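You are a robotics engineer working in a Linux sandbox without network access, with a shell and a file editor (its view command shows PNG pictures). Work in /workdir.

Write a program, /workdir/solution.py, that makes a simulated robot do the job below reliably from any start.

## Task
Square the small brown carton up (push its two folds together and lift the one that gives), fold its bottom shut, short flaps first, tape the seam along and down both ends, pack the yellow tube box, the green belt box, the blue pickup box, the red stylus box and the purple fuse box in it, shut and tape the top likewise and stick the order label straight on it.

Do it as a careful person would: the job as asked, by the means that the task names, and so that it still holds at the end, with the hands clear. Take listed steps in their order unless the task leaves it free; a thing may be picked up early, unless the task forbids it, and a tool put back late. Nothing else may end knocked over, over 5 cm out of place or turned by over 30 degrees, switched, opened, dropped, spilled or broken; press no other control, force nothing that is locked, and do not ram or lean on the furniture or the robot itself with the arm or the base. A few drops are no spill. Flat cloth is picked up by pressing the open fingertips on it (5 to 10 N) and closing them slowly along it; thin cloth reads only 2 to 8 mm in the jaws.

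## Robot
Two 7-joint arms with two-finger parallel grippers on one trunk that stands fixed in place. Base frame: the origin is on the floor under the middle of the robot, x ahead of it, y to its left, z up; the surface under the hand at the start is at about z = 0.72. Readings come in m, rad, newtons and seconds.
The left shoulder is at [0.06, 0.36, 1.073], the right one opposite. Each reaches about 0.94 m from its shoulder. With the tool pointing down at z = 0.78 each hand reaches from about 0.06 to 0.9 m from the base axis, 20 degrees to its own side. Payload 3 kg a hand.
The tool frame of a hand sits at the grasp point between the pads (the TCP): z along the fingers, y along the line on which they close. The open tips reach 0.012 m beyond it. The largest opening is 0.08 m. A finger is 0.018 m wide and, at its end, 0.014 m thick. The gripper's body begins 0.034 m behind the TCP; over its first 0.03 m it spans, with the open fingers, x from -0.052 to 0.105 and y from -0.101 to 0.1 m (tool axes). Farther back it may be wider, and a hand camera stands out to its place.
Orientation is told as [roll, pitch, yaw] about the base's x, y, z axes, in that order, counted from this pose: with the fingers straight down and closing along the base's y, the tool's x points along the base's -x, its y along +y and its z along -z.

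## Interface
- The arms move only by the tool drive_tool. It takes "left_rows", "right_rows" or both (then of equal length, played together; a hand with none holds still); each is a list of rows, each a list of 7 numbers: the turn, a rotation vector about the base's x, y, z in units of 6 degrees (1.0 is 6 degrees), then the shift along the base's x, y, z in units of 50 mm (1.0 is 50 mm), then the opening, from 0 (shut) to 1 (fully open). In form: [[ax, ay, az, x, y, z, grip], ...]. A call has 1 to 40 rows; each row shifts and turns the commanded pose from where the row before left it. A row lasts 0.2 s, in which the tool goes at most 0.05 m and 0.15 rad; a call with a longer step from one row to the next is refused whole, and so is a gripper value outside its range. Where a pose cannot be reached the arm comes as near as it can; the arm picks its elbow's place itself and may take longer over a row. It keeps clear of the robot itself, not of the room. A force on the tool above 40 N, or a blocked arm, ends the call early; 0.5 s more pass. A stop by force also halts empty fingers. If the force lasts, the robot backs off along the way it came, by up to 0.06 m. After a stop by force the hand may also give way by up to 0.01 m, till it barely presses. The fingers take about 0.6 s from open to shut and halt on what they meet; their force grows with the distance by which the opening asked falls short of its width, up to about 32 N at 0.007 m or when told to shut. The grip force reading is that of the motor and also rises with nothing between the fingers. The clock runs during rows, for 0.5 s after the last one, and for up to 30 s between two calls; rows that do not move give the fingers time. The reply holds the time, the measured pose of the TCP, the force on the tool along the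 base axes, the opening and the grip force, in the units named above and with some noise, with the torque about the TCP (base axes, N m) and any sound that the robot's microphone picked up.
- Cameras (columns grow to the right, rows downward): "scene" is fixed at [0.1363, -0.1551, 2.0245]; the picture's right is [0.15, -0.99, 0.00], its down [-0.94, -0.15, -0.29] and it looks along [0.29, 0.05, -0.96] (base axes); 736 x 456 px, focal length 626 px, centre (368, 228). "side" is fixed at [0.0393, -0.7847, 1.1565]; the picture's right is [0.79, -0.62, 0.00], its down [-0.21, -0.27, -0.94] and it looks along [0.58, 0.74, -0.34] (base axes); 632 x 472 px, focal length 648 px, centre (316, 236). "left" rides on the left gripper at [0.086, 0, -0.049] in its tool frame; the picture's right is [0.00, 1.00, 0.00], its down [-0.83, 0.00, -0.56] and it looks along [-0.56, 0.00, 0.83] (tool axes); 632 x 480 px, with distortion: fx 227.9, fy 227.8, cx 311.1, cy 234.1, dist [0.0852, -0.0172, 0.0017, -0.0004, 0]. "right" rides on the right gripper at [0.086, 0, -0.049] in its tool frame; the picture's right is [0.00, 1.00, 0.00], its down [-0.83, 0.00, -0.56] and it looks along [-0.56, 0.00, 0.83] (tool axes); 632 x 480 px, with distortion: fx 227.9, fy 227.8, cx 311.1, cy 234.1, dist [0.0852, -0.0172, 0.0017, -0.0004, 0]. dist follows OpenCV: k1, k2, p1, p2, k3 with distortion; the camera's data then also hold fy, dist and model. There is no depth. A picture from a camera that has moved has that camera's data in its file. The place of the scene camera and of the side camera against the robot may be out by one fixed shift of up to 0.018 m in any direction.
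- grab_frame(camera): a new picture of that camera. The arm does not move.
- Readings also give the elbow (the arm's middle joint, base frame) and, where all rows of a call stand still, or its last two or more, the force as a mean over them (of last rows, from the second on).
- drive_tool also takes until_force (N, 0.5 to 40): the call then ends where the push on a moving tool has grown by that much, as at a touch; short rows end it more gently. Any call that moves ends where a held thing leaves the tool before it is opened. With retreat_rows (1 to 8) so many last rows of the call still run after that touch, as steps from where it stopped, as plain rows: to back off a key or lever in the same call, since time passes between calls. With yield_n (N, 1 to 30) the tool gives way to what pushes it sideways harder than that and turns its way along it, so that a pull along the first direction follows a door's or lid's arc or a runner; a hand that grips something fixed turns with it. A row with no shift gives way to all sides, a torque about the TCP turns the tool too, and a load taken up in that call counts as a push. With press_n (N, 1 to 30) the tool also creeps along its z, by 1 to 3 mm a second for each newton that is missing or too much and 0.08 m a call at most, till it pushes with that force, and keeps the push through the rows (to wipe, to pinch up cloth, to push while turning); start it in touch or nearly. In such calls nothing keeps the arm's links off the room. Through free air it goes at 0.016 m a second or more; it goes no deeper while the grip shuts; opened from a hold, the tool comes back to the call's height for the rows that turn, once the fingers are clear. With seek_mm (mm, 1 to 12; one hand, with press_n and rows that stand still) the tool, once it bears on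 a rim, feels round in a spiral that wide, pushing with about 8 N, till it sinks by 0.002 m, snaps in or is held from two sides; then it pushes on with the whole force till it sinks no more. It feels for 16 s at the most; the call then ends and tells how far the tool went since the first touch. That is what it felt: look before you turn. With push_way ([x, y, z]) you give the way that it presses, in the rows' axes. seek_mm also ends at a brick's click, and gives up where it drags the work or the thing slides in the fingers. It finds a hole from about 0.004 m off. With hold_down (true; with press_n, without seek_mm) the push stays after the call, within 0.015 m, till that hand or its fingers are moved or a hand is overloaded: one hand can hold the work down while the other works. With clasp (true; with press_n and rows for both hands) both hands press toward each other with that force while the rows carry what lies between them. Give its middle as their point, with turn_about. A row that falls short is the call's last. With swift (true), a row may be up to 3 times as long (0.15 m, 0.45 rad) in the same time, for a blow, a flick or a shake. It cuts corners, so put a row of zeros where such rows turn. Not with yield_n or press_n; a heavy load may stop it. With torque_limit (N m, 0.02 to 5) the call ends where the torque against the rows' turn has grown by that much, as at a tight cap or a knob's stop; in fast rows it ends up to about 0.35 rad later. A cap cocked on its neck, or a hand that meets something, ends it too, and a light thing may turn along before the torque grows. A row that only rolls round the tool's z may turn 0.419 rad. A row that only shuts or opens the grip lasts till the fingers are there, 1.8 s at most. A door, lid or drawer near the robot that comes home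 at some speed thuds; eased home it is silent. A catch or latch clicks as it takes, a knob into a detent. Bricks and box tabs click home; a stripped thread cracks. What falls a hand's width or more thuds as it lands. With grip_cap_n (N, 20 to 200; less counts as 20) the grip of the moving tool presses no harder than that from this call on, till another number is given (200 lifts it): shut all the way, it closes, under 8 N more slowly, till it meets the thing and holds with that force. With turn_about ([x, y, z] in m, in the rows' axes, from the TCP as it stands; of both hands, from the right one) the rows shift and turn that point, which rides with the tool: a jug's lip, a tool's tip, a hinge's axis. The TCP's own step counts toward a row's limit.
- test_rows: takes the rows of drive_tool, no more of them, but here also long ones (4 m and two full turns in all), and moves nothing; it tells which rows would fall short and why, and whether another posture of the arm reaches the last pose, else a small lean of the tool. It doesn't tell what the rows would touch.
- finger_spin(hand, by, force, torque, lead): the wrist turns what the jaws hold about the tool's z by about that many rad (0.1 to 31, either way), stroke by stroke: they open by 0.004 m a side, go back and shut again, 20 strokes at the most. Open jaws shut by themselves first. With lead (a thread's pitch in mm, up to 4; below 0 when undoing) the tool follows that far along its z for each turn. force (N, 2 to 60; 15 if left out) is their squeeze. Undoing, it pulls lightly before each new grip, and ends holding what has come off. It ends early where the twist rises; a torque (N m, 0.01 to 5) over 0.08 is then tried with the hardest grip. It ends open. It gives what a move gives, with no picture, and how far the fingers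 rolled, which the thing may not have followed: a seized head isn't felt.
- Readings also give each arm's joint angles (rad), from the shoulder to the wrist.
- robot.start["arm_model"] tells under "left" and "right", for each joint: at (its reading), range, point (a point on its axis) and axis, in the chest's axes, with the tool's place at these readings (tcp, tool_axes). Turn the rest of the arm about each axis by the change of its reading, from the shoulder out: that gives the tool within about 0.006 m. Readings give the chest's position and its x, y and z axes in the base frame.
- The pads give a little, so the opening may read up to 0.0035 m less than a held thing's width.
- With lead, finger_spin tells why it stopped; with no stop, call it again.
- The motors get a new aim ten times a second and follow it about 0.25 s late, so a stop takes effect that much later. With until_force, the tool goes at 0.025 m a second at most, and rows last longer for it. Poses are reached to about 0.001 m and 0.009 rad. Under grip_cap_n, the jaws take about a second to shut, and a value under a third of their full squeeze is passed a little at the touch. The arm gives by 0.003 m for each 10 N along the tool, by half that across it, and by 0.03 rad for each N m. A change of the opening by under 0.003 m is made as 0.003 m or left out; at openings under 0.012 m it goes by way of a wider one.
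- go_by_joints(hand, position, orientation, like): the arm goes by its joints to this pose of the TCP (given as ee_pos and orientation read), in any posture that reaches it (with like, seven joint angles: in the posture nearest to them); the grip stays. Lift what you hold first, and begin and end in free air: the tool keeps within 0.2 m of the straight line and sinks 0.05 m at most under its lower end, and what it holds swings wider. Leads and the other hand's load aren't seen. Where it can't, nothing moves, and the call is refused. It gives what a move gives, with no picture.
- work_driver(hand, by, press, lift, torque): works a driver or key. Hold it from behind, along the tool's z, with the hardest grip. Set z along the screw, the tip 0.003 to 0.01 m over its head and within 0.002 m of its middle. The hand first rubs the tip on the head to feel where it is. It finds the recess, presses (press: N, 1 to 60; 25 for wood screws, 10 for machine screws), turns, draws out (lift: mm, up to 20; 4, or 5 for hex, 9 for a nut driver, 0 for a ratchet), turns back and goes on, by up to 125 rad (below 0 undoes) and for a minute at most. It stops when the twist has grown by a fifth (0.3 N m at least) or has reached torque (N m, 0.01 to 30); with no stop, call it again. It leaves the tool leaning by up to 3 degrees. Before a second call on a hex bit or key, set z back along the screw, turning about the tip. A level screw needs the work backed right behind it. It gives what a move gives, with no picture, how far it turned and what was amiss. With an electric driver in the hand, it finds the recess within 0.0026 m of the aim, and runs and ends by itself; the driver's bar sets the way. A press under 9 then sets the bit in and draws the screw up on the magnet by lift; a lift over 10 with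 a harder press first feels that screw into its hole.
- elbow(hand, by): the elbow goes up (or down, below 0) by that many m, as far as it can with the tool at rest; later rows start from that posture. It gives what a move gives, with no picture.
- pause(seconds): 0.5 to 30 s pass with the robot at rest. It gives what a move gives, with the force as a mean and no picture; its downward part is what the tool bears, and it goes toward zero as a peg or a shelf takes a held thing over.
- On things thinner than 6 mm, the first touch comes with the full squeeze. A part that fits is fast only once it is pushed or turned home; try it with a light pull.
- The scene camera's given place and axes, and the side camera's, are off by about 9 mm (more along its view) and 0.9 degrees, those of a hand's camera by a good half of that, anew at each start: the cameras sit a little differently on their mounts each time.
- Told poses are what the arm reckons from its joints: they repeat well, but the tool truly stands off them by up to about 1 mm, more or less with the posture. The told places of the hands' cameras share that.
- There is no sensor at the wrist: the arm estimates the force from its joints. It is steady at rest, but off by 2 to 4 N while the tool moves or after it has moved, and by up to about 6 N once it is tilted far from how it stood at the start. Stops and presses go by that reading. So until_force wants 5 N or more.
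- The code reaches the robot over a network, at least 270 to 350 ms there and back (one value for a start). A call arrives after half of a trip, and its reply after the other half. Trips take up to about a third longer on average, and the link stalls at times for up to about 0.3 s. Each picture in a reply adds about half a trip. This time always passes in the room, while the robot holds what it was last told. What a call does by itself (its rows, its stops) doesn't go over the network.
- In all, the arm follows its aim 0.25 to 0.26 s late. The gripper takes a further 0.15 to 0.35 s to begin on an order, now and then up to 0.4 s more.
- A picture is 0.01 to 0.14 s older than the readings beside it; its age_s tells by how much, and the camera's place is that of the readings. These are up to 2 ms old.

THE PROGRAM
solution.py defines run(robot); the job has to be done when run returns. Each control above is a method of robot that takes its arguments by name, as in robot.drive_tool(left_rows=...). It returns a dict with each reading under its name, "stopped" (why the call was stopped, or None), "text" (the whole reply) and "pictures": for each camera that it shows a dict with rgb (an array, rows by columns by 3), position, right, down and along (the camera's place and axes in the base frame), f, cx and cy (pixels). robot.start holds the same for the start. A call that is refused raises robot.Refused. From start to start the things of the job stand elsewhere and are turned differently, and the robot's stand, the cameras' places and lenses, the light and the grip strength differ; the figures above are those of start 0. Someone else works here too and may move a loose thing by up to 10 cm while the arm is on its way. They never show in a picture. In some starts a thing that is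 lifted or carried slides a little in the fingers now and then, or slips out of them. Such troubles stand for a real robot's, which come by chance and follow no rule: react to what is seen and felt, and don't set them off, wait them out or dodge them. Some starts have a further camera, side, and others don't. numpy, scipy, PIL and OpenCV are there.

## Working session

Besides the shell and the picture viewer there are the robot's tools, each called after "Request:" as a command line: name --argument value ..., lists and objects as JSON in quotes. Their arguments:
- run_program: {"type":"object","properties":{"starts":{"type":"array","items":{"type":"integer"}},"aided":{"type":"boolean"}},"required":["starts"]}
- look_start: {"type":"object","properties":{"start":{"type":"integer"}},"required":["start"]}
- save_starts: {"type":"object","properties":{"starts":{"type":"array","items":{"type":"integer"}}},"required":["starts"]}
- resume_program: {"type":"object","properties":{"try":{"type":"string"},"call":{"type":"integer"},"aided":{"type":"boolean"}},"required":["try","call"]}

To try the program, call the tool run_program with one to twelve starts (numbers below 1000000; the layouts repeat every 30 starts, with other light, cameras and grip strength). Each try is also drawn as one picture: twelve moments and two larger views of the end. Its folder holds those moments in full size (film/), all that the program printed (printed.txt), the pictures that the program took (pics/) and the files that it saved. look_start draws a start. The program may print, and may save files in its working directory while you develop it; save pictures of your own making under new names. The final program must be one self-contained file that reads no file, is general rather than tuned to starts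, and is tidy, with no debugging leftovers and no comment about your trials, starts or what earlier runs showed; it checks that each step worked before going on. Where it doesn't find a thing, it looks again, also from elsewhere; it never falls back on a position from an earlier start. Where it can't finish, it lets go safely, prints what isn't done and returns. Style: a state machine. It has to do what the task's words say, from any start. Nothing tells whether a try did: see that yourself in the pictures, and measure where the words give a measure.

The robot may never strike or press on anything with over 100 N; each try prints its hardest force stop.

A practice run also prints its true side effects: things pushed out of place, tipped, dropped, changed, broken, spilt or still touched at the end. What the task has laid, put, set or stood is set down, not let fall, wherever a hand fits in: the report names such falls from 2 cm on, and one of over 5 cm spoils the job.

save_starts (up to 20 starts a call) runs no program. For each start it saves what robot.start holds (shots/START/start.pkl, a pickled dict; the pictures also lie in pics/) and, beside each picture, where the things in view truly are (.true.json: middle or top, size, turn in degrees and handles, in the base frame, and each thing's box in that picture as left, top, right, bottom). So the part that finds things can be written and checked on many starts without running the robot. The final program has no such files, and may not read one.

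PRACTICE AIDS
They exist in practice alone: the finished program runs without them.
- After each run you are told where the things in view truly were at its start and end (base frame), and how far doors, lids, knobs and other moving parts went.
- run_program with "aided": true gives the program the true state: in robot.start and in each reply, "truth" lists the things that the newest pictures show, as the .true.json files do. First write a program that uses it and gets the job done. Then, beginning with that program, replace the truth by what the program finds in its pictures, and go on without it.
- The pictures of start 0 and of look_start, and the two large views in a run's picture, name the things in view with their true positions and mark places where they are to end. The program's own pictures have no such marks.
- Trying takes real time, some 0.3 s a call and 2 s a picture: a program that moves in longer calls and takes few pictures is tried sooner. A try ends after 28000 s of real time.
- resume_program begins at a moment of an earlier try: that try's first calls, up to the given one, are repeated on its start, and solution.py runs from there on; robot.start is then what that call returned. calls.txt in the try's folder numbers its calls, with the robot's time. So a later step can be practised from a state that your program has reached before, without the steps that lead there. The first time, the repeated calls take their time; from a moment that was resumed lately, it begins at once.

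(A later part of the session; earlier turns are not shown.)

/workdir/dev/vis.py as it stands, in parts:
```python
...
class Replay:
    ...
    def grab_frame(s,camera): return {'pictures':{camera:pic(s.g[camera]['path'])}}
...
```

```bash
cd /workdir; sed -n 70,110p runs/119_start6014/calls.txt | tr '\n' ';'; echo; ls runs/119_start6014/pics | tr '\n' ' '; echo; grep -n "def gun_lifting" -A22 src/*.py; grep -n "def gun_grasp" -A12 src/*.py
```

```text
70 194.2 s elbow;71 196.6 s drive_tool;72 197.0 s grab_frame;73 199.0 s drive_tool;74 203.4 s drive_tool;75 205.2 s drive_tool;76 206.7 s drive_tool;77 208.3 s drive_tool;78 210.1 s drive_tool;79 216.3 s drive_tool;80 218.2 s drive_tool;81 223.3 s drive_tool;82 227.4 s drive_tool;83 229.8 s drive_tool;84 232.6 s drive_tool;85 236.6 s drive_tool;86 242.7 s go_by_joints;87 246.7 s drive_tool;88 247.1 s test_rows;89 252.0 s drive_tool;90 254.6 s drive_tool;91 254.9 s test_rows;92 262.3 s drive_tool;93 263.9 s drive_tool;94 266.0 s go_by_joints;95 267.2 s drive_tool;96 268.8 s drive_tool;97 273.2 s drive_tool;98 273.6 s grab_frame;99 274.1 s grab_frame;100 278.0 s drive_tool;101 278.4 s grab_frame;102 278.9 s grab_frame;103 282.9 s drive_tool;104 286.6 s drive_tool;105 286.9 s grab_frame;106 295.7 s drive_tool;107 297.4 s drive_tool;108 299.4 s drive_tool;109 302.1 s drive_tool;110 305.5 s drive_tool;
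000_left.json 000_left.png 000_right.json 000_right.png 000_scene.json 000_scene.png 000_side.json 000_side.png 002_left.json 002_left.png 003_right.json 003_right.png 007_left.json 007_left.png 008_right.json 008_right.png 011_left.json 011_left.png 012_right.json 012_right.png 018_left.json 018_left.png 034_left.json 034_left.png 035_right.json 035_right.png 051_left.json 051_left.png 052_right.json 052_right.png 062_left.json 062_left.png 063_right.json 063_right.png 071_left.json 071_left.png 072_right.json 072_right.png 080_right.json 080_right.png 082_right.json 082_right.png 086_right.json 086_right.png 095_right.json 095_right.png 126_left.json 126_left.png 127_right.json 127_right.png 129_left.json 129_left.png 130_right.json 130_right.png 134_right.json 134_right.png 147_left.json 147_left.png 148_right.json 148_right.png 153_left.json 153_left.png 154_right.json 154_right.png 158_left.json 158_left.png 165_left.json 165_left.png 166_right.json 166_right.png 170_left.json 170_left.png 173_left.json 173_left.png 180_left.json 180_left.png 181_right.json 181_right.png 185_left.json 185_left.png 189_left.json 189_left.png 195_left.json 195_left.png 196_right.json 196_right.png 200_left.json 200_left.png 204_left.json 204_left.png 210_left.json 210_left.png 211_right.json 211_right.png 216_left.json 216_left.png 219_left.json 219_left.png 225_left.json 225_left.png 226_right.json 226_right.png 230_left.json 230_left.png 234_left.json 234_left.png 235_right.json 235_right.png 241_left.json 241_left.png 242_right.json 242_right.png 251_right.json 251_right.png 253_right.json 253_right.png 255_right.json 255_right.png 263_right.json 263_right.png 286_left.json 286_left.png 287_right.json 287_right.png 290_right.json 290_right.png 292_right.json 292_right.png 305_left.json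 305_left.png 306_right.json 306_right.png 313_left.json 313_left.png 314_right.json 314_right.png 
src/50_paths.py:207:def gun_lifting(gun):
src/50_paths.py-208-    """The hand raises the gun's handle while the board bears its head, till it hangs steeply.
src/50_paths.py-209-
src/50_paths.py-210-    Lifted level, the gun would swivel between the pads.
src/50_paths.py-211-    """
src/50_paths.py-212-    grasp, path = gun_grasp(gun, 0), []
src/50_paths.py-213-    for angle in (4, 10, 18, 27, 35):
src/50_paths.py-214-        s, c = sincos(angle)
src/50_paths.py-215-        path.append(Pose(grasp.p + Z * (0.178 * s + 0.039 * (c - 1)), grasp.R @ rot(Y, -angle),
src/50_paths.py-216-                         speed=SLOW))
src/50_paths.py-217-    return path
src/50_paths.py-218-
src/50_paths.py-219-
src/50_paths.py-220-def gun_pose(carton, slide, near, up, slope, speed=0.05, wait=0.0):
src/50_paths.py-221-    """The right hand with the gun's roller at a place over the seam and its handle at a slope."""
src/50_paths.py-222-    s, c = sincos(slope)
src/50_paths.py-223-    R = frame(carton.left, -(carton.near * c + Z * s))
src/50_paths.py-224-    R = rot(Z, -carton.skew * np.interp(up, [-0.01, 0.005], [1, 0])) @ R   # flat on the end walls
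src/50_paths.py-225-    return Pose(carton.point(0, near, up + 0.002) - R @ (ROLLER + slide), R, None, speed, wait)
src/50_paths.py:202:def gun_grasp(gun, roll=5):
src/50_paths.py-203-    """The open hand at the gun's handle; rolled, its body keeps off the feeder beside it."""
src/50_paths.py-204-    return Pose(gun.point(0, 0, -0.005), gun.R @ rot(X, roll) @ downward(-X), 0.044)
src/50_paths.py-205-
src/50_paths.py-206-
src/50_paths.py-207-def gun_lifting(gun):
src/50_paths.py-208-    """The hand raises the gun's handle while the board bears its head, till it hangs steeply.
src/50_paths.py-209-
src/50_paths.py-210-    Lifted level, the gun would swivel between the pads.
src/50_paths.py-211-    """
src/50_paths.py-212-    grasp, path = gun_grasp(gun, 0), []
src/50_paths.py-213-    for angle in (4, 10, 18, 27, 35):
src/50_paths.py-214-        s, c = sincos(angle)
```

```bash
cd /workdir; cp solution.py dev/final_119.py; cat > solution.py <<'EOF'
def run(robot):
    print(robot.start["text"][:1500])
    for k in ("left_ee_pos","left_orientation","left_joint angles","left_elbow","left_wrist_force","right_ee_pos","right_orientation","right_joint angles","right_elbow","right_wrist_force"):
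        print(k, robot.start.get(k))
EOF
sed -n 140,175p runs/119_start6021/calls.txt | tr '\n' ';'; echo;  sed -n 110,200p runs/119_start6020/calls.txt | tr '\n' ';'
```

```text
140 364.9 s drive_tool;141 365.2 s grab_frame;142 365.7 s test_rows;143 369.7 s drive_tool;144 370.0 s grab_frame;145 371.9 s drive_tool;146 374.3 s drive_tool;147 376.7 s drive_tool;148 378.5 s drive_tool;149 381.6 s drive_tool;150 381.9 s grab_frame;151 382.4 s grab_frame;152 384.7 s drive_tool;153 386.5 s drive_tool;154 389.1 s drive_tool;155 389.5 s grab_frame;156 390.7 s test_rows;157 394.1 s drive_tool;158 394.4 s grab_frame;159 395.5 s test_rows;160 396.8 s drive_tool;161 399.2 s drive_tool;162 401.6 s drive_tool;163 403.6 s drive_tool;164 404.9 s drive_tool;165 407.0 s drive_tool;166 409.0 s drive_tool;167 411.0 s drive_tool;168 413.0 s drive_tool;169 414.9 s drive_tool;170 417.6 s drive_tool;171 420.0 s drive_tool;172 421.2 s drive_tool;173 422.6 s drive_tool;174 424.3 s go_by_joints;175 424.6 s grab_frame;
110 333.0 s grab_frame;111 335.3 s drive_tool;112 337.3 s drive_tool;113 339.9 s drive_tool;114 340.4 s grab_frame;115 340.9 s test_rows;116 345.4 s drive_tool;117 345.8 s grab_frame;118 347.6 s drive_tool;119 350.0 s drive_tool;120 352.6 s drive_tool;121 354.7 s drive_tool;122 358.6 s drive_tool;123 359.1 s grab_frame;124 359.6 s grab_frame;125 361.9 s drive_tool;126 363.8 s drive_tool;127 366.8 s drive_tool;128 367.1 s grab_frame;129 367.8 s test_rows;130 372.2 s drive_tool;131 372.7 s grab_frame;132 374.3 s drive_tool;133 376.8 s drive_tool;134 379.3 s drive_tool;135 382.0 s drive_tool;136 385.2 s drive_tool;137 385.6 s grab_frame;138 386.1 s grab_frame;139 388.4 s drive_tool;140 391.0 s drive_tool;141 393.7 s drive_tool;142 394.1 s grab_frame;143 395.3 s test_rows;144 398.5 s drive_tool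;145 399.0 s grab_frame;146 400.2 s test_rows;147 401.7 s drive_tool;148 404.3 s drive_tool;149 406.8 s drive_tool;150 409.1 s drive_tool;151 410.1 s drive_tool;152 412.3 s drive_tool;153 414.1 s drive_tool;154 417.0 s drive_tool;155 417.4 s test_rows;156 421.1 s drive_tool;157 421.5 s grab_frame;158 423.3 s drive_tool;159 425.8 s drive_tool;160 428.6 s drive_tool;161 430.6 s drive_tool;162 435.4 s drive_tool;163 435.9 s grab_frame;164 436.5 s grab_frame;165 438.8 s drive_tool;166 440.7 s drive_tool;167 443.5 s drive_tool;168 443.9 s grab_frame;169 449.3 s drive_tool;170 453.2 s go_by_joints;171 453.6 s grab_frame;172 454.3 s test_rows;173 458.9 s drive_tool;174 459.4 s grab_frame;175 461.4 s drive_tool;176 463.9 s drive_tool;177 467.4 s drive_tool;178 472.1 s drive_tool;179 473.5 s drive_tool;180 475.4 s drive_tool;181 477.2 s go_by_joints;182 477.7 s grab_frame;183 478.3 s grab_frame;184 480.8 s drive_tool;185 484.9 s drive_tool;186 485.2 s grab_frame;187 488.6 s drive_tool;188 489.7 s go_by_joints;189 490.2 s grab_frame;190 493.6 s drive_tool;191 494.0 s grab_frame;192 495.6 s drive_tool;193 496.0 s grab_frame;194 497.5 s test_rows;195 500.1 s drive_tool;196 500.5 s grab_frame;197 503.7 s drive_tool;198 504.3 s test_rows;199 511.8 s drive_tool;200 514.9 s drive_tool;
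```

Request:
resume_program --try "119_start6014" --call 92

```text
start 6014: the program ran to its end; ended at 262 s after 0 calls; force stops 1, the hardest at 40 N; side effects: none; picture: runs/120_start6014/film.png
truly, at the start (base frame, m): small brown carton middle [0.485, -0.032, 0.732], turned -90.0 degrees; yellow tube box middle [0.718, 0.145, 0.737], turned -92.0 degrees; small brown carton inside top [0.448, -0.033, 0.801], turned -90.0 degrees; green belt box middle [0.555, 0.155, 0.741], turned -90.0 degrees; blue pickup box middle [0.47, 0.2, 0.747], turned -90.0 degrees; red stylus box middle [0.386, 0.094, 0.743], turned -18.0 degrees; purple fuse box middle [0.39, 0.155, 0.741], turned -90.0 degrees; order label middle [0.573, -0.358, 0.805], turned -90.0 degrees; small brown carton back top flap middle [0.563, -0.167, 0.74], turned to 0.0 degrees (shut 90.0, open 0.0); small brown carton right top flap middle [0.559, -0.2, 0.734], turned to -0.0 degrees (shut 90.0, open 0.0); label feeder middle [0.611, -0.358, 0.767], turned -90.0 degrees; small brown carton back wall middle [0.485, -0.167, 0.74], turned to 178.0 degrees (shut 90.0, open 0.0); small brown carton right wall middle [0.485, -0.2, 0.734], turned to 2.0 degrees (shut 90.0, open 0.0); packing job board middle [0.51, -0.15, 0.725], turned -90.0 degrees; carton leaflet middle [0.783, -0.15, 0.853], turned -90.0 degrees; small brown carton right bottom flap middle [0.411, -0.2, 0.734], turned to -0.0 degrees (shut 90.0, open 0.0)
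truly, at the end (base frame, m): small brown carton middle [0.512, -0.128, 0.841], turned 24.0 degrees; yellow tube box middle [0.718, 0.145, 0.737], turned -92.0 degrees; small brown carton inside top [0.484, -0.065, 0.879], turned 24.0 degrees; green belt box middle [0.555, 0.155, 0.741], turned -90.0 degrees; blue pickup box middle [0.47, 0.2, 0.747], turned -90.0 degrees; red stylus box middle [0.399, 0.312, 0.733], turned 0.0 degrees; purple fuse box middle [0.39, 0.155, 0.741], turned -90.0 degrees; order label middle [0.573, -0.358, 0.805], turned -90.0 degrees; red tape gun middle [0.511, -0.484, 0.759], turned -180.0 degrees; label feeder middle [0.611, -0.358, 0.767], turned -90.0 degrees; small brown carton back bottom flap middle [0.476, -0.03, 0.884], turned to 90.3 degrees (shut 90.0, open 0.0); small brown carton back wall middle [0.462, 0.001, 0.841], turned to 92.9 degrees (shut 90.0, open 0.0); small brown carton right bottom flap middle [0.548, -0.035, 0.881], turned to 90.0 degrees (shut 90.0, open 0.0); small brown carton left bottom flap middle [0.426, -0.092, 0.881], turned to 90.0 degrees (shut 90.0, open 0.0); small brown carton front bottom flap middle [0.498, -0.097, 0.884], turned to 90.3 degrees (shut 90.0, open 0.0); small brown carton left wall middle [0.394, -0.104, 0.841], turned to 87.1 degrees (shut 90.0, open 0.0)
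truly, parts that move: small brown carton back top flap turns from 90 (shut) to 0 (open) degrees: 0 at the start, 0 to 0.7 on the way, 0.7 at the end; small brown carton right top flap turns from 90 (shut) to 0 (open) degrees: -0 at the start, -0 to -0 on the way, -0 at the end; small brown carton back wall turns from 90 (shut) to 0 (open) degrees: 178 at the start, 89.1 to 178 on the way, 92.9 at the end; small brown carton right wall turns from 90 (shut) to 0 (open) degrees: 2 at the start, 2 to 90.9 on the way, 87.1 at the end; small brown carton right bottom flap turns from 90 (shut) to 0 (open) degrees: -0 at the start, -0 to 90.5 on the way, 90 at the end; small brown carton left bottom flap turns from 90 (shut) to 0 (open) degrees: 0 at the start, 0 to 90.4 on the way, 90 at the end; small brown carton left wall turns from 90 (shut) to 0 (open) degrees: 2 at the start, 2 to 90.9 on the way, 87.1 at the end; small brown carton back bottom flap turns from 90 (shut) to 0 (open) degrees: 0 at the start, -1.5 to 90.4 on the way, 90.3 at the end
t: 262.3
left_ee_pos: [0.4049, 0.1209, 1.0877]
left_orientation: [0.0, -0.401, -1.152]
left_wrist_force: [-0.3, 0.3, -0.3]
left_ft_torque: [-0.13, -0.03, 0.07]
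left_gripper_width: 0.0797
left_grasp_force: 0.0
left_joint angles: [0.667, -0.574, -0.115, 2.69, 0.246, 0.7, -0.756]
left_elbow: [-0.015, 0.431, 1.3831]
right_ee_pos: [0.5395, -0.4692, 0.9693]
right_orientation: [0.087, 0.005, 0.007]
right_wrist_force: [-1.0, 0.1, 0.6]
right_ft_torque: [-0.18, -0.1, 0.02]
right_gripper_width: 0.044
right_grasp_force: 0.1
right_joint angles: [0.518, -0.017, -0.763, 2.365, 0.098, 0.819, -0.318]
right_elbow: [0.1349, -0.3832, 1.3902]
right joints allow a turn about the tool's z of: [2.269, -3.316]
chest position: [0.0001, 0.0, 1.0731]
chest axes: [[1.0, 0.0, 0.0], [0.0, 1.0, 0.0], [0.0, 0.0, 1.0]]
stops so far: 1, the hardest at 40 N
left_ee_pos [0.4049, 0.1209, 1.0877]
left_orientation [0.0, -0.401, -1.152]
left_joint angles [0.667, -0.574, -0.115, 2.69, 0.246, 0.7, -0.756]
left_elbow [-0.015, 0.431, 1.3831]
left_wrist_force [-0.3, 0.3, -0.3]
right_ee_pos [0.5395, -0.4692, 0.9693]
right_orientation [0.087, 0.005, 0.007]
right_joint angles [0.518, -0.017, -0.763, 2.365, 0.098, 0.819, -0.318]
right_elbow [0.1349, -0.3832, 1.3902]
right_wrist_force [-1.0, 0.1, 0.6]
```

```bash
cd /workdir; head -5 solution.py; cmp dev/final_119.py dev/prog.py && cmp dev/final_119.py runs/119_start6014/solution.py && echo "backup is the tested program"
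```

```text
def run(robot):
    print(robot.start["text"][:1500])
    for k in ("left_ee_pos","left_orientation","left_joint angles","left_elbow","left_wrist_force","right_ee_pos","right_orientation","right_joint angles","right_elbow","right_wrist_force"):
        print(k, robot.start.get(k))
backup is the tested program
```

Request:
resume_program --try "119_start6014" --call 89

```text
start 6014: the program ran to its end; ended at 252 s after 0 calls; force stops 1, the hardest at 40 N; side effects: sc gun is still touched; picture: runs/121_start6014/film.png
truly, at the start (base frame, m): small brown carton middle [0.485, -0.032, 0.732], turned -90.0 degrees; yellow tube box middle [0.718, 0.145, 0.737], turned -92.0 degrees; small brown carton inside top [0.448, -0.033, 0.801], turned -90.0 degrees; green belt box middle [0.555, 0.155, 0.741], turned -90.0 degrees; blue pickup box middle [0.47, 0.2, 0.747], turned -90.0 degrees; red stylus box middle [0.386, 0.094, 0.743], turned -18.0 degrees; purple fuse box middle [0.39, 0.155, 0.741], turned -90.0 degrees; order label middle [0.573, -0.358, 0.805], turned -90.0 degrees; small brown carton back top flap middle [0.563, -0.167, 0.74], turned to 0.0 degrees (shut 90.0, open 0.0); small brown carton right top flap middle [0.559, -0.2, 0.734], turned to -0.0 degrees (shut 90.0, open 0.0); label feeder middle [0.611, -0.358, 0.767], turned -90.0 degrees; small brown carton back wall middle [0.485, -0.167, 0.74], turned to 178.0 degrees (shut 90.0, open 0.0); small brown carton right wall middle [0.485, -0.2, 0.734], turned to 2.0 degrees (shut 90.0, open 0.0); packing job board middle [0.51, -0.15, 0.725], turned -90.0 degrees; carton leaflet middle [0.783, -0.15, 0.853], turned -90.0 degrees; small brown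 carton right bottom flap middle [0.411, -0.2, 0.734], turned to -0.0 degrees (shut 90.0, open 0.0)
truly, at the end (base frame, m): small brown carton middle [0.512, -0.128, 0.841], turned 24.0 degrees; yellow tube box middle [0.718, 0.145, 0.737], turned -92.0 degrees; small brown carton inside top [0.484, -0.065, 0.879], turned 24.0 degrees; green belt box middle [0.555, 0.155, 0.741], turned -90.0 degrees; blue pickup box middle [0.47, 0.2, 0.747], turned -90.0 degrees; red stylus box middle [0.399, 0.312, 0.733], turned 0.0 degrees; purple fuse box middle [0.39, 0.155, 0.741], turned -90.0 degrees; order label middle [0.573, -0.358, 0.805], turned -90.0 degrees; red tape gun middle [0.511, -0.484, 0.761], turned 180.0 degrees; label feeder middle [0.611, -0.358, 0.767], turned -90.0 degrees; small brown carton back bottom flap middle [0.476, -0.03, 0.884], turned to 90.3 degrees (shut 90.0, open 0.0); small brown carton back wall middle [0.462, 0.001, 0.841], turned to 92.9 degrees (shut 90.0, open 0.0); small brown carton right bottom flap middle [0.548, -0.035, 0.881], turned to 90.0 degrees (shut 90.0, open 0.0); small brown carton left bottom flap middle [0.426, -0.092, 0.881], turned to 90.0 degrees (shut 90.0, open 0.0); small brown carton front bottom flap middle [0.498, -0.097, 0.884], turned to 90.3 degrees (shut 90.0, open 0.0); packing job board middle [0.51, -0.15, 0.725], turned -90.0 degrees
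truly, parts that move: small brown carton back top flap turns from 90 (shut) to 0 (open) degrees: 0 at the start, 0 to 0.7 on the way, 0.7 at the end; small brown carton right top flap turns from 90 (shut) to 0 (open) degrees: -0 at the start, -0 to -0 on the way, -0 at the end; small brown carton back wall turns from 90 (shut) to 0 (open) degrees: 178 at the start, 89.1 to 178 on the way, 92.9 at the end; small brown carton right wall turns from 90 (shut) to 0 (open) degrees: 2 at the start, 2 to 90.9 on the way, 87.1 at the end; small brown carton right bottom flap turns from 90 (shut) to 0 (open) degrees: -0 at the start, -0 to 90.5 on the way, 90 at the end; small brown carton left bottom flap turns from 90 (shut) to 0 (open) degrees: 0 at the start, 0 to 90.4 on the way, 90 at the end; small brown carton left wall turns from 90 (shut) to 0 (open) degrees: 2 at the start, 2 to 90.9 on the way, 87.1 at the end; small brown carton back bottom flap turns from 90 (shut) to 0 (open) degrees: 0 at the start, -1.5 to 90.4 on the way, 90.3 at the end
t: 252.0
left_ee_pos: [0.405, 0.1206, 1.0877]
left_orientation: [0.0, -0.401, -1.152]
left_wrist_force: [1.0, -1.5, 0.3]
left_ft_torque: [0.07, 0.07, 0.05]
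left_gripper_width: 0.0797
left_grasp_force: 0.0
left_joint angles: [0.667, -0.572, -0.115, 2.69, 0.246, 0.7, -0.756]
left_elbow: [-0.015, 0.431, 1.3831]
right_ee_pos: [0.5394, -0.4682, 0.7737]
right_orientation: [0.058, -0.03, -0.005]
right_wrist_force: [-0.4, 1.1, -3.7]
right_ft_torque: [-0.02, -0.2, 0.12]
right_gripper_width: 0.022
right_grasp_force: 40.1
right_joint angles: [0.07, 0.463, -0.236, 2.379, 0.529, 0.332, -0.639]
right_elbow: [0.2739, -0.3642, 1.3202]
right joints allow a turn about the tool's z of: [3.142, -4.189]
chest position: [0.0002, -0.0001, 1.0731]
chest axes: [[1.0, 0.0, -0.0001], [0.0, 1.0, 0.0001], [0.0001, -0.0001, 1.0]]
stops so far: 1, the hardest at 40 N
stopped in row 20 (right hand): the force on the tool passed its limit at 40 N (the readings are from after the stop); the commanded pose is now the measured one
left_ee_pos [0.405, 0.1206, 1.0877]
left_orientation [0.0, -0.401, -1.152]
left_joint angles [0.667, -0.572, -0.115, 2.69, 0.246, 0.7, -0.756]
left_elbow [-0.015, 0.431, 1.3831]
left_wrist_force [1.0, -1.5, 0.3]
right_ee_pos [0.5394, -0.4682, 0.7737]
right_orientation [0.058, -0.03, -0.005]
right_joint angles [0.07, 0.463, -0.236, 2.379, 0.529, 0.332, -0.639]
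right_elbow [0.2739, -0.3642, 1.3202]
right_wrist_force [-0.4, 1.1, -3.7]
```

```bash
cd /workdir; cp solution.py dev/probe_text.py; cp dev/final_119.py solution.py; cmp solution.py runs/119_start6014/solution.py && echo restored; ls runs/121_start6014 runs/121_start6014/film
```

```text
restored
runs/121_start6014:
calls.txt
film
film.png
printed.txt
solution.py

runs/121_start6014/film:
00_0s.png
01_27s.png
02_38s.png
03_57s.png
04_75s.png
05_98s.png
06_114s.png
07_143s.png
08_164s.png
09_197s.png
10_223s.png
11_252s.png
```

View /workdir/runs/121_start6014/film.png

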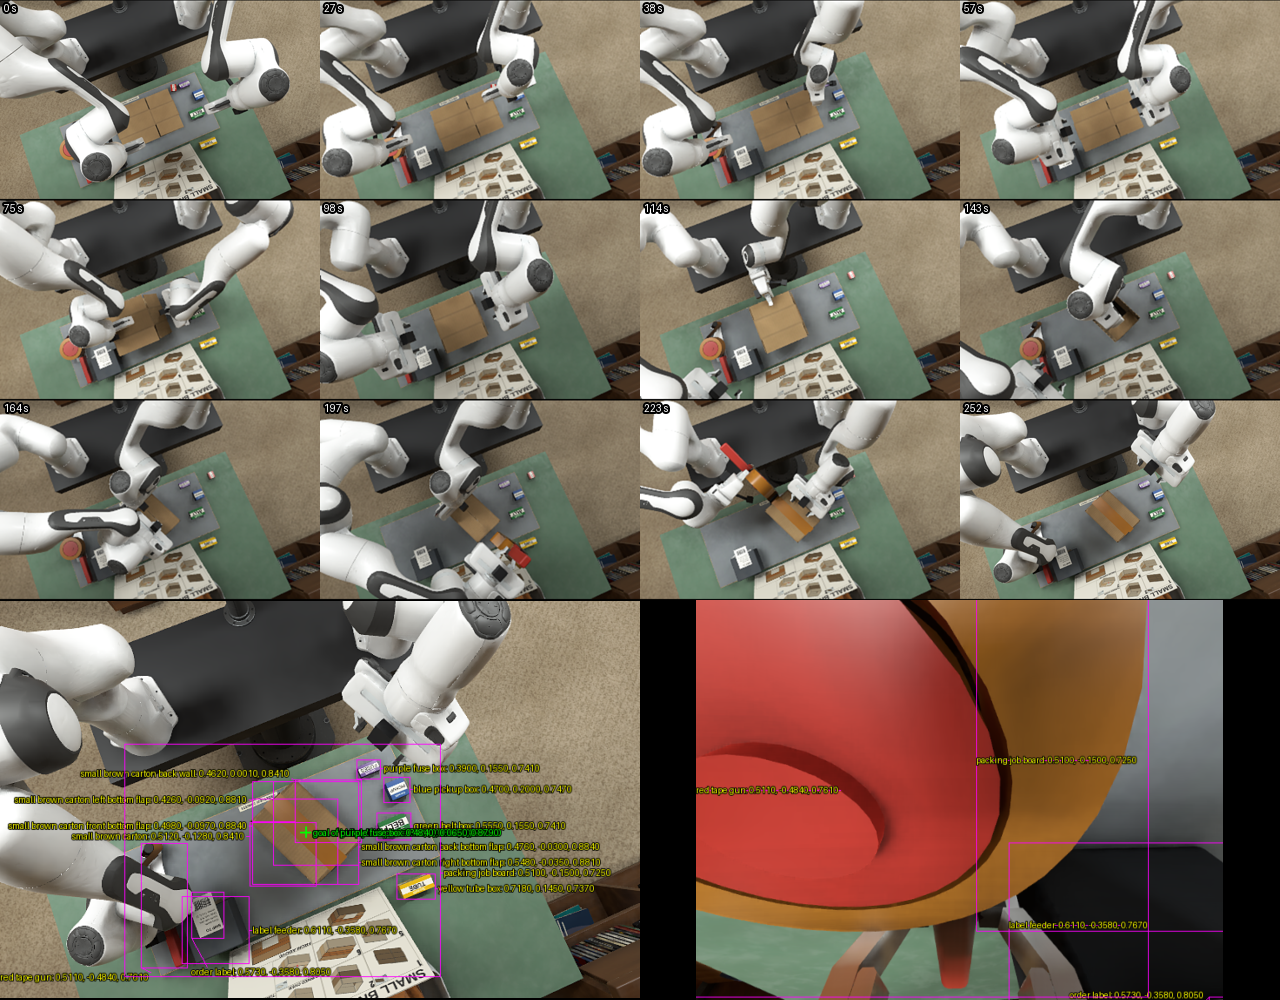

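```bash
cd /workdir; sed -n 196,240p runs/119_start6020/calls.txt | tr '\n' ';'; echo; cp dev/probe_text.py solution.py; python3 - <<'EOF'
open('solution.py','w').write('''def run(robot):
    print(robot.start["text"][:900])
    robot.grab_frame(camera="left"); robot.grab_frame(camera="scene")
''')
EOF
```

```text
196 500.5 s grab_frame;197 503.7 s drive_tool;198 504.3 s test_rows;199 511.8 s drive_tool;200 514.9 s drive_tool;201 520.5 s drive_tool;202 526.6 s drive_tool;203 532.0 s go_by_joints;204 532.4 s grab_frame;205 535.6 s drive_tool;206 536.0 s grab_frame;207 538.7 s drive_tool;208 539.2 s grab_frame;209 540.7 s drive_tool;210 541.1 s grab_frame;211 542.6 s test_rows;212 544.5 s drive_tool;213 544.9 s grab_frame;214 548.0 s drive_tool;215 548.6 s test_rows;216 556.1 s drive_tool;217 559.2 s drive_tool;218 564.3 s drive_tool;219 570.4 s drive_tool;220 570.7 s grab_frame;221 574.0 s drive_tool;222 574.5 s grab_frame;223 577.9 s drive_tool;224 578.3 s grab_frame;225 580.1 s drive_tool;226 580.5 s grab_frame;227 582.0 s test_rows;228 583.7 s drive_tool;229 584.1 s grab_frame;230 587.3 s drive_tool;231 587.9 s test_rows;232 595.5 s drive_tool;233 598.7 s drive_tool;234 602.6 s drive_tool;235 604.0 s drive_tool;236 608.1 s drive_tool;237 609.9 s go_by_joints;238 610.3 s grab_frame;239 610.9 s grab_frame;240 613.5 s drive_tool;
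```

Request:
resume_program --try "119_start6021" --call 164

```text
start 6021: the program ran to its end; ended at 406 s after 2 calls; force stops 0; side effects: sc stylus is still touched; picture: runs/122_start6021/film.png
truly, at the start (base frame, m): small brown carton middle [0.577, 0.06, 0.732], turned -91.0 degrees; yellow tube box middle [0.731, 0.245, 0.747], turned -91.0 degrees; small brown carton inside top [0.54, 0.061, 0.801], turned -91.0 degrees; green belt box middle [0.726, 0.069, 0.741], turned 80.0 degrees; blue pickup box middle [0.501, 0.32, 0.747], turned 0.0 degrees; red stylus box middle [0.565, 0.213, 0.743], turned -91.0 degrees; purple fuse box middle [0.5, 0.229, 0.741], turned 56.0 degrees; order label middle [0.659, -0.267, 0.805], turned -91.0 degrees; small brown carton back top flap middle [0.652, -0.076, 0.74], turned to 0.0 degrees (shut 90.0, open 0.0); small brown carton right top flap middle [0.647, -0.109, 0.734], turned to -0.0 degrees (shut 90.0, open 0.0); small brown carton back wall middle [0.574, -0.075, 0.74], turned to 178.0 degrees (shut 90.0, open 0.0); label feeder middle [0.697, -0.268, 0.767], turned -91.0 degrees; small brown carton right wall middle [0.574, -0.108, 0.734], turned to 2.0 degrees (shut 90.0, open 0.0); packing job board middle [0.6, -0.058, 0.725], turned -91.0 degrees; small brown carton back bottom flap middle [0.497, -0.073, 0.74], turned to 0.0 degrees (shut 90.0, open 0.0); small brown carton right bottom flap middle [0.5, -0.106, 0.734], turned to -0.0 degrees (shut 90.0, open 0.0)
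truly, at the end (base frame, m): small brown carton middle [0.564, -0.077, 0.775], turned -169.0 degrees; yellow tube box middle [0.594, 0.006, 0.754], turned 10.0 degrees; small brown carton inside top [0.551, -0.009, 0.738], turned -169.0 degrees; green belt box middle [0.593, 0.006, 0.782], turned -169.0 degrees; blue pickup box middle [0.489, -0.017, 0.754], turned -80.0 degrees; red stylus box middle [0.586, 0.281, 0.916], turned -90.0 degrees; purple fuse box middle [0.5, 0.229, 0.741], turned 56.0 degrees; order label middle [0.659, -0.267, 0.805], turned -91.0 degrees; small brown carton back top flap middle [0.525, 0.092, 0.822], turned to -82.8 degrees (shut 90.0, open 0.0); small brown carton front top flap middle [0.571, -0.11, 0.823], turned to -81.9 degrees (shut 90.0, open 0.0); label feeder middle [0.697, -0.268, 0.767], turned -91.0 degrees; small brown carton back wall middle [0.532, 0.058, 0.775], turned to 92.9 degrees (shut 90.0, open 0.0); small brown carton left top flap middle [0.648, 0.01, 0.849], turned to 0.0 degrees (shut 90.0, open 0.0); red tape gun middle [0.597, -0.391, 0.759], turned 179.0 degrees; small brown carton left wall middle [0.648, 0.01, 0.775], turned to 87.1 degrees (shut 90.0, open 0.0); small brown carton right top flap middle [0.448, -0.028, 0.849], turned to 0.3 degrees (shut 90.0, open 0.0)
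truly, parts that move: small brown carton back top flap turns from 90 (shut) to 0 (open) degrees: 0 at the start, -100.2 to 1.8 on the way, -82.8 at the end; small brown carton right top flap turns from 90 (shut) to 0 (open) degrees: -0 at the start, -0 to 0.3 on the way, 0.3 at the end; small brown carton back wall turns from 90 (shut) to 0 (open) degrees: 178 at the start, 91.6 to 178 on the way, 92.9 at the end; small brown carton right wall turns from 90 (shut) to 0 (open) degrees: 2 at the start, 2 to 88.4 on the way, 87.1 at the end; small brown carton back bottom flap turns from 90 (shut) to 0 (open) degrees: 0 at the start, -1.5 to 90.3 on the way, 90.2 at the end; small brown carton right bottom flap turns from 90 (shut) to 0 (open) degrees: -0 at the start, -0 to 90.3 on the way, 89.9 at the end; small brown carton left bottom flap turns from 90 (shut) to 0 (open) degrees: 0 at the start, 0 to 90.1 on the way, 89.9 at the end; small brown carton front bottom flap turns from 90 (shut) to 0 (open) degrees: 0 at the start, 0 to 90.4 on the way, 90.2 at the end
t: 404.9
left_ee_pos: [0.5865, 0.2814, 0.9297]
left_orientation: [0.0, 0.0, -1.573]
left_wrist_force: [0.3, -0.1, 0.0]
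left_ft_torque: [-0.15, 0.1, 0.17]
left_gripper_width: 0.0291
left_grasp_force: 17.5
left_joint angles: [1.04, 0.248, -0.894, 2.264, 0.288, 0.74, -1.627]
left_elbow: [0.1799, 0.2818, 1.367]
right_ee_pos: [0.5944, -0.2547, 1.0199]
right_orientation: [0.001, -0.449, 1.756]
right_wrist_force: [0.5, -1.0, 0.2]
right_ft_torque: [0.15, -0.04, 0.01]
right_gripper_width: 0.08
right_grasp_force: 0.0
right_joint angles: [0.049, 0.082, 0.023, 2.121, 0.515, 1.058, -1.97]
right_elbow: [0.168, -0.353, 1.381]
left joints allow a turn about the tool's z of: [2.094, -4.189]
chest position: [0.0002, 0.0, 1.073]
chest axes: [[1.0, 0.0001, -0.0001], [-0.0001, 1.0, 0.0], [0.0001, 0.0, 1.0]]
```

```bash
cd /workdir; cp dev/final_119.py solution.py
```

```text
(no output)
```

View /workdir/runs/119_start6020/film.png

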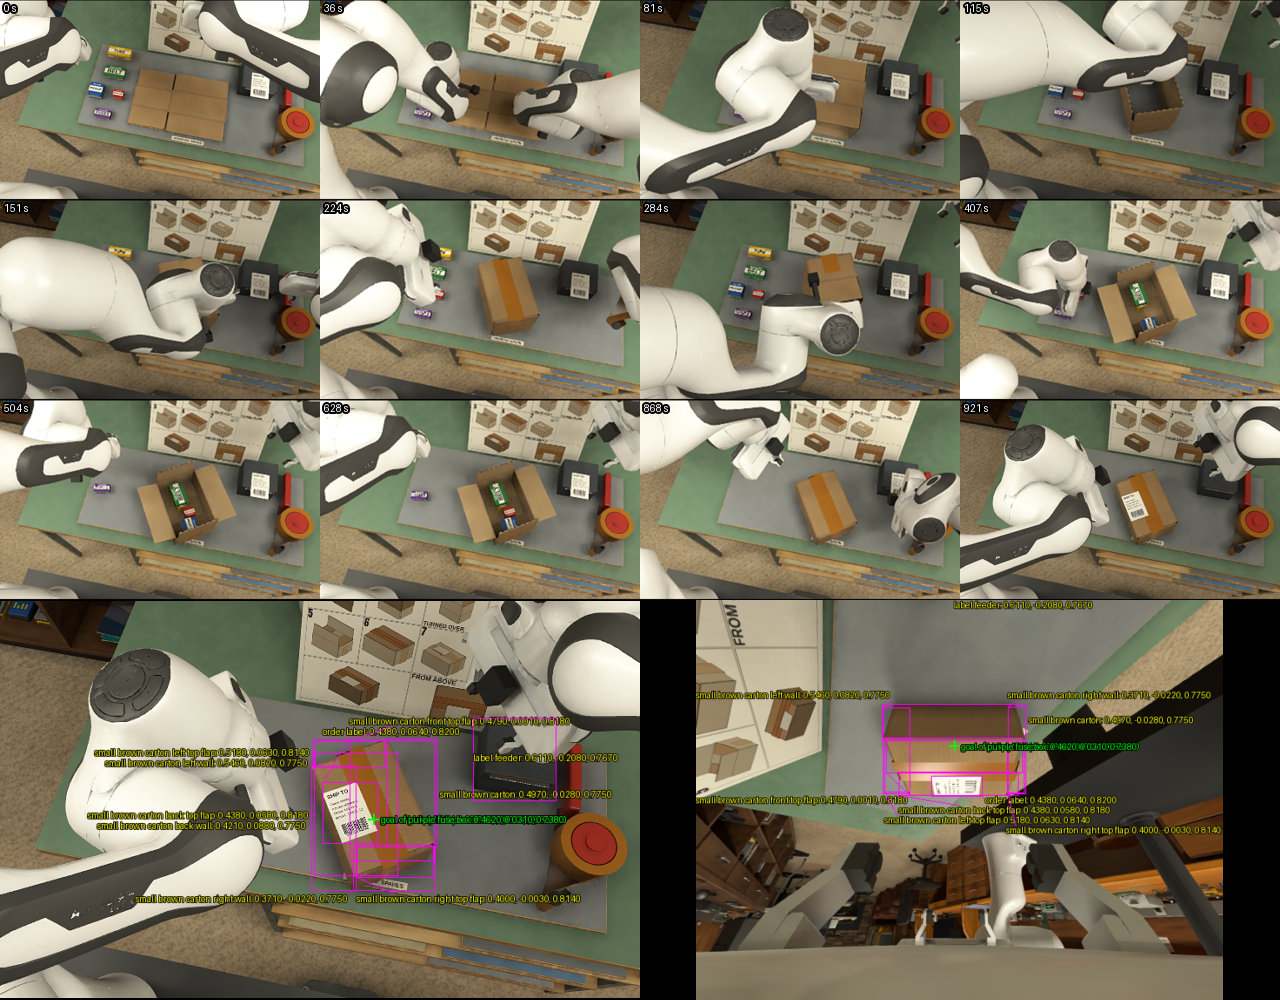

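```bash
cd /workdir; ls runs/119_start6020/pics/*left.png | sed 's/.*\///' | tr '\n' ' '; echo; sed -n 240,275p runs/119_start6020/calls.txt | tr '\n' ';'; echo; echo; sed -n 175,230p runs/119_start6021/calls.txt | tr '\n' ';'; grep -n "def drawing_touches" -A25 src/*.py
```

```text
000_left.png 003_left.png 009_left.png 013_left.png 031_left.png 044_left.png 053_left.png 103_left.png 121_left.png 127_left.png 132_left.png 139_left.png 144_left.png 148_left.png 154_left.png 160_left.png 163_left.png 170_left.png 175_left.png 178_left.png 191_left.png 198_left.png 203_left.png 207_left.png 210_left.png 219_left.png 223_left.png 226_left.png 228_left.png 230_left.png 233_left.png 243_left.png 245_left.png 247_left.png 249_left.png 252_left.png 260_left.png 262_left.png 264_left.png 266_left.png 269_left.png 279_left.png 283_left.png 286_left.png 288_left.png 291_left.png 294_left.png 302_left.png 305_left.png 307_left.png 309_left.png 312_left.png 318_left.png 323_left.png 327_left.png 333_left.png 376_left.png 395_left.png 403_left.png 
240 613.5 s drive_tool;241 617.7 s drive_tool;242 618.1 s grab_frame;243 621.4 s drive_tool;244 622.6 s go_by_joints;245 623.0 s grab_frame;246 625.6 s drive_tool;247 626.0 s grab_frame;248 627.5 s drive_tool;249 627.9 s grab_frame;250 629.5 s test_rows;251 631.3 s drive_tool;252 631.7 s grab_frame;253 634.9 s drive_tool;254 635.5 s test_rows;255 643.3 s drive_tool;256 646.2 s drive_tool;257 651.6 s drive_tool;258 655.0 s drive_tool;259 660.0 s go_by_joints;260 660.4 s grab_frame;261 663.6 s drive_tool;262 664.1 s grab_frame;263 666.9 s drive_tool;264 667.3 s grab_frame;265 668.8 s drive_tool;266 669.2 s grab_frame;267 670.5 s test_rows;268 674.2 s drive_tool;269 674.6 s grab_frame;270 676.3 s drive_tool;271 678.8 s drive_tool;272 681.3 s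 drive_tool;273 684.2 s drive_tool;274 687.0 s drive_tool;275 687.5 s grab_frame;

175 424.6 s grab_frame;176 425.1 s grab_frame;177 427.5 s drive_tool;178 430.8 s drive_tool;179 432.2 s go_by_joints;180 432.6 s grab_frame;181 435.8 s drive_tool;182 436.1 s grab_frame;183 439.1 s drive_tool;184 439.4 s grab_frame;185 441.5 s drive_tool;186 441.8 s grab_frame;187 445.2 s test_rows;188 449.8 s drive_tool;189 450.1 s grab_frame;190 451.2 s test_rows;191 452.9 s drive_tool;192 455.3 s drive_tool;193 457.9 s drive_tool;194 460.7 s drive_tool;195 461.9 s drive_tool;196 464.7 s drive_tool;197 466.5 s drive_tool;198 470.0 s drive_tool;199 470.4 s test_rows;200 474.1 s drive_tool;201 474.5 s grab_frame;202 476.8 s drive_tool;203 479.2 s drive_tool;204 481.8 s drive_tool;205 483.6 s drive_tool;206 488.6 s drive_tool;207 488.9 s grab_frame;208 489.4 s grab_frame;209 491.6 s drive_tool;210 493.4 s drive_tool;211 496.0 s drive_tool;212 496.3 s grab_frame;213 496.8 s test_rows;214 499.4 s drive_tool;215 499.8 s grab_frame;216 501.6 s drive_tool;217 504.0 s drive_tool;218 506.4 s drive_tool;219 508.4 s drive_tool;220 510.4 s drive_tool;221 510.7 s grab_frame;222 511.2 s grab_frame;223 513.4 s drive_tool;224 515.2 s drive_tool;225 517.8 s drive_tool;226 518.1 s grab_frame;227 521.5 s drive_tool;228 521.8 s grab_frame;229 522.3 s grab_frame;230 524.8 s drive_tool;src/40_grasps.py:120:def drawing_touches(box, way, obstacles):
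src/40_grasps.py-121-    """Poses with the fingertips on a box, from which it can be drawn along, the best first."""
src/40_grasps.py-122-    corner = np.sign(way @ box.R[:, :2]) * (box.size[:2] / 2 - FINGER_EDGE)
src/40_grasps.py-123-    touches = []
src/40_grasps.py-124-    for share, lean, swing in itertools.product((0, 0.35, 0.7, 1), (25, 40, 50), (0, -25, 25)):
src/40_grasps.py-125-        pose = tip(box.point(*corner * share, box.size[2] / 2),
src/40_grasps.py-126-                   downward(rot(Z, swing) @ -way, -lean), SHUT, x=-FINGER_EDGE)
src/40_grasps.py-127-        if min(clearance(pose + way * drawn, obstacles) for drawn in (0, 0.035)) > 0.002:
src/40_grasps.py-128-            cost = share + lean / 100 + abs(swing) / 50 + max(0, stretch(pose) - 0.695) * 70
src/40_grasps.py-129-            touches.append((cost, pose))
src/40_grasps.py-130-    return [pose for _, pose in sorted(touches, key=FIRST)]
src/40_grasps.py-131-
src/40_grasps.py-132-
src/40_grasps.py-133-def ranked(grips, box, obstacles):
src/40_grasps.py-134-    """The best grips that the left hand can take, the easiest first."""
src/40_grasps.py-135-    near = [block for block in obstacles if block.distance(box.p) < 0.25]
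src/40_grasps.py-136-    costs = ((effort(grip.pose(box), near), grip) for grip in sorted(grips, key=Grip.oddness))
src/40_grasps.py-137-    costs = ((cost + grip.oddness(), grip) for cost, grip in costs if cost is not None)
src/40_grasps.py-138-    return [grip for _, grip in sorted(itertools.islice(costs, 40), key=FIRST)]
src/40_grasps.py-139-
src/40_grasps.py-140-
```

```bash
cd /workdir; python3 - <<'EOF'
from PIL import Image, ImageDraw
ns=[203,207,210,226,230,233,249,252,269,294,309,312]
W,H=420,320
im=Image.new('RGB',(W*4,H*3))
for i,n in enumerate(ns):
    a=Image.open(f'runs/119_start6020/pics/{n:03d}_left.png').resize((W,H))
    ImageDraw.Draw(a).text((4,4),str(n),fill=(255,255,0))
    im.paste(a,(i%4*W,i//4*H))
im.save('/tmp/m6020.png')
EOF
cat src/40_grasps.py; grep -n "ITEMS = " -B32 -A12 src/20_things.py
```

```text
# -------------------------------------------------------------------------------------- grasps

LEFT_SHOULDER = vec(0.06, 0.36, 1.073)
SPARE_OPENING = 0.018


def surface_points(middle, size, spacing=0.012):
    """Points all over a block that lies along the axes."""
    grids = [np.linspace(-s / 2, s / 2, max(2, int(s / spacing) + 1)) for s in size]
    points = np.array(list(itertools.product(*grids)))
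    return points[np.isclose(np.abs(points), np.divide(size, 2)).any(axis=1)] + middle


HAND_POINTS = np.vstack([
    surface_points((0, 0, -0.05), (0.042, 0.204, 0.032)),
    surface_points((0, 0, -0.1), (0.06, 0.204, 0.068), 0.02),
    surface_points((-0.041, 0, -0.062), (0.022, 0.04, 0.048)),
    surface_points((0.093, 0, -0.06), (0.036, 0.036, 0.036)),
    surface_points((0, 0, -0.2), (0.1, 0.1, 0.14), 0.03)])
FINGER_POINTS = np.vstack([surface_points((0, 0.007, 0), (0.018, 0.014, 0.024), 0.007),
                           surface_points((0, 0.0135, -0.023), (0.018, 0.027, 0.022), 0.009)])


def clearance(pose, obstacles):
    """How far the hand stays from the obstacles, at a pose and on its way there and away."""
    finger = FINGER_POINTS + Y * pose.opening / 2
    points = np.vstack([HAND_POINTS, finger, finger * vec(1, -1, 1)]) @ pose.R.T
    places = (pose, pose.back(0.025), pose.back(0.06), pose + Z * 0.03)
    points = np.vstack([points + place.p for place in places])
    return min(block.distance(points).min() for block in obstacles)


def stretch(pose):
    """How far from the shoulder the left wrist has to be for a pose."""
    wrist = pose.back(0.207).p - LEFT_SHOULDER
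    along = wrist @ pose.R[:, 2]
    return math.hypot(along, np.linalg.norm(wrist - along * pose.R[:, 2]) - 0.088)


def effort(pose, obstacles):
    """How awkward a pose is for the left hand, or None if it cannot be taken."""
    twist = abs(heading("left", pose.R) + 60 - bearing(pose.p - LEFT_SHOULDER))
    if twist > 150 or max(stretch(pose), stretch(pose + Z * 0.1)) > 0.705:
        return None
    room = clearance(pose, obstacles)
    if room < 0.002:
        return None
    return twist / 180 + max(0, stretch(pose) - 0.66) * 20 + max(0, 0.008 - room) * 200


@dataclass
class Grip:
    """A way to hold a box, told in the box's own axes so that it holds wherever the box is.

    With a roll or a yaw the jaws meet the box askew and straighten it as they shut. A box that
    lies on the wrong face is set down leaning, so that it falls on the right one.
    """
    quarter_turns: int
    depth: float
    offset: float = 0.0     # of the fingers from the box's middle, toward the camera
    pitch: float = 0.0
    roll: float = 0.0
    yaw: float = 0.0
    lean: tuple = (0.0, 0.0, 0.0)       # a rotation vector

    def width(self, box):
        return box.size[1 - self.quarter_turns % 2]

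    def oddness(self):
        return (abs(self.offset) * 20 - self.depth * 120 + abs(self.pitch) / 40
                + abs(self.roll) / 12 + abs(self.yaw) / 15)

    def pose(self, box):
        width, (s, c) = self.width(box), sincos(abs(self.yaw))
        depth = self.depth + width / 2 * sincos(abs(self.roll))[0]
        R = box.R @ downward(azimuth(90 * self.quarter_turns + self.yaw))
        point = box.point(0, 0, box.size[2] / 2 - depth) + R[:, 0] * self.offset
        R = R @ rot(Y, self.pitch) @ rot(X, self.roll)
        return tip(point, R, (width + 2 * FINGER_EDGE * s) / c + SPARE_OPENING)


def packing_reach(item):
    """Where along the seam the hand goes for an item, clear of both standing short flaps."""
    return math.copysign(np.clip(abs(item.near), 0.017, 0.043), item.near)


def packing_grips(box, item):
    """The grips with which a box can go straight into its place."""
    depth = 0.012 if item.base else 0.007 + (item.size[2] - 0.026) / 2
    offset = abs(item.near) - abs(packing_reach(item))
    grips = [Grip(k, depth, offset) for k in range(4)]
    return [grip for grip in grips if abs(grip.width(box) - item.size[1]) < 0.002]


def turning_grips(box, item):
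    """The grips with which a box can be tipped over on to the face on which it is packed."""
    short = int(np.argmin(np.abs(box.size[:2] - item.size[2])))
    lean = (Y, X)[short] * (math.atan2(box.size[short], box.size[2]) + 0.22)
    floor = [Block(-Z, np.eye(3), vec(2, 2, 2))]
    grips = [Grip(k, depth, pitch=pitch, lean=tuple(lean * way)) for k, depth, pitch, way
             in itertools.product(range(4), (0.014, 0.009), (0, -18, 18, -35, 35), (1, -1))]
    return [grip for grip in grips if grip.pose(box).opening <= OPEN and clearance(
        grip.pose(resting(np.zeros(3), turn(grip.lean), box.size)), floor) > 0.003]


def resting(point, R, size):
    """A box with these axes that stands on a level floor, with its middle over a point of it."""
    return Block(point + Z * (np.abs(R[2]) @ size / 2), R, size)


def moving_grips(box):
    """All grips with which a box can be put somewhere else."""
    grips = [Grip(k, depth, end * (box.size[k % 2] / 2 - 0.014), pitch, roll, yaw)
             for k, depth, end, pitch, roll, yaw in itertools.product(
                 range(4), (0.014, 0.009), (0, -1, 1), (0, -18, 18, -35, 35, -50, 50),
                 range(-30, 31, 10), (0, -13, 13))]
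    return [grip for grip in grips if grip.pose(box).opening <= OPEN]


def drawing_touches(box, way, obstacles):
    """Poses with the fingertips on a box, from which it can be drawn along, the best first."""
    corner = np.sign(way @ box.R[:, :2]) * (box.size[:2] / 2 - FINGER_EDGE)
    touches = []
    for share, lean, swing in itertools.product((0, 0.35, 0.7, 1), (25, 40, 50), (0, -25, 25)):
        pose = tip(box.point(*corner * share, box.size[2] / 2),
                   downward(rot(Z, swing) @ -way, -lean), SHUT, x=-FINGER_EDGE)
        if min(clearance(pose + way * drawn, obstacles) for drawn in (0, 0.035)) > 0.002:
            cost = share + lean / 100 + abs(swing) / 50 + max(0, stretch(pose) - 0.695) * 70
            touches.append((cost, pose))
    return [pose for _, pose in sorted(touches, key=FIRST)]


def ranked(grips, box, obstacles):
    """The best grips that the left hand can take, the easiest first."""
    near = [block for block in obstacles if block.distance(box.p) < 0.25]
    costs = ((effort(grip.pose(box), near), grip) for grip in sorted(grips, key=Grip.oddness))
    costs = ((cost + grip.oddness(), grip) for cost, grip in costs if cost is not None)
    return [grip for _, grip in sorted(itertools.islice(costs, 40), key=FIRST)]


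73-            if k < 2:
74-                crease, outward = Y * LENGTH / 2, np.cross(Z, slant)
75-                span, half_height = WIDTH, HEIGHT / 2 - SHORT_DROP
76-            else:
77-                crease, outward, span, half_height = slant * WIDTH / 2, X, LENGTH, HEIGHT / 2
78-            outward = outward * side
79-            wall, along = crease * side + outward * CARD / 2, np.cross(Z, outward)
80-            blocks.append(Block(middle + R @ wall, R @ frame(Z, along),
81-                                vec(span + CARD, CARD, 2 * half_height)))
82-            for end, bend in ((1, angle), (-1, below)):
83-                s, c = sincos(bend)
84-                way = Z * end * c - outward * s
85-                centre = wall + Z * end * half_height + way * FLAP / 2
86-                blocks.append(Block(middle + R @ centre, R @ frame(way, along),
87-                                    vec(span - CARD, CARD, FLAP)))
88-        return blocks
89-
90-
91-@dataclass
92-class Item:
93-    """A box to pack and its place in the carton."""
94-    colour: tuple       # its hue, how far off that may be, and the least saturation
95-    size: tuple         # along the seam, across it and upward when packed
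96-    near: float         # its middle, along the seam
97-    left: float         # and across it
98-    base: float = 0.0   # height of the box that it lies on
99-
100-    def lies_flat(self, box):
101-        return abs(box.size[2] - self.size[2]) < 0.002
102-
103-
104-RED = (7, 16, 0.45)
105:ITEMS = {
106-    "yellow tube box": Item((83, 11, 0.6), (0.085, 0.034, 0.034), -0.050, 0.008),
107-    "green belt box": Item((141, 16, 0.44), (0.075, 0.045, 0.022), -0.050, 0.008, base=0.034),
108-    "blue pickup box": Item((232, 30, 0.22), (0.048, 0.048, 0.034), 0.057, 0.004),
109-    "red stylus box": Item(RED, (0.030, 0.036, 0.026), 0.012, -0.012),
110-    "purple fuse box": Item((302, 24, 0.22), (0.055, 0.030, 0.022), 0.057, 0.004, base=0.034),
111-}
112-GUN_HEIGHT = 0.044      # of the tape gun's own frame, just above its handle, where it lies
113-HUB = vec(-0.065, -0.026, 0.01)             # in that frame
114-ROLL_CORE = vec(0.0637, -0.027, -0.0145)    # in the tool's axes while the right hand holds the gun
115-ROLLER = vec(0.17, 0.0345, 0.01)            # the middle of its axle, likewise
116-LABEL_SIZE = vec(0.09, 0.06, 0.0004)
117-BOARD_SIZE = vec(0.33, 0.78, BOARD_TOP - TABLE_TOP)
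```

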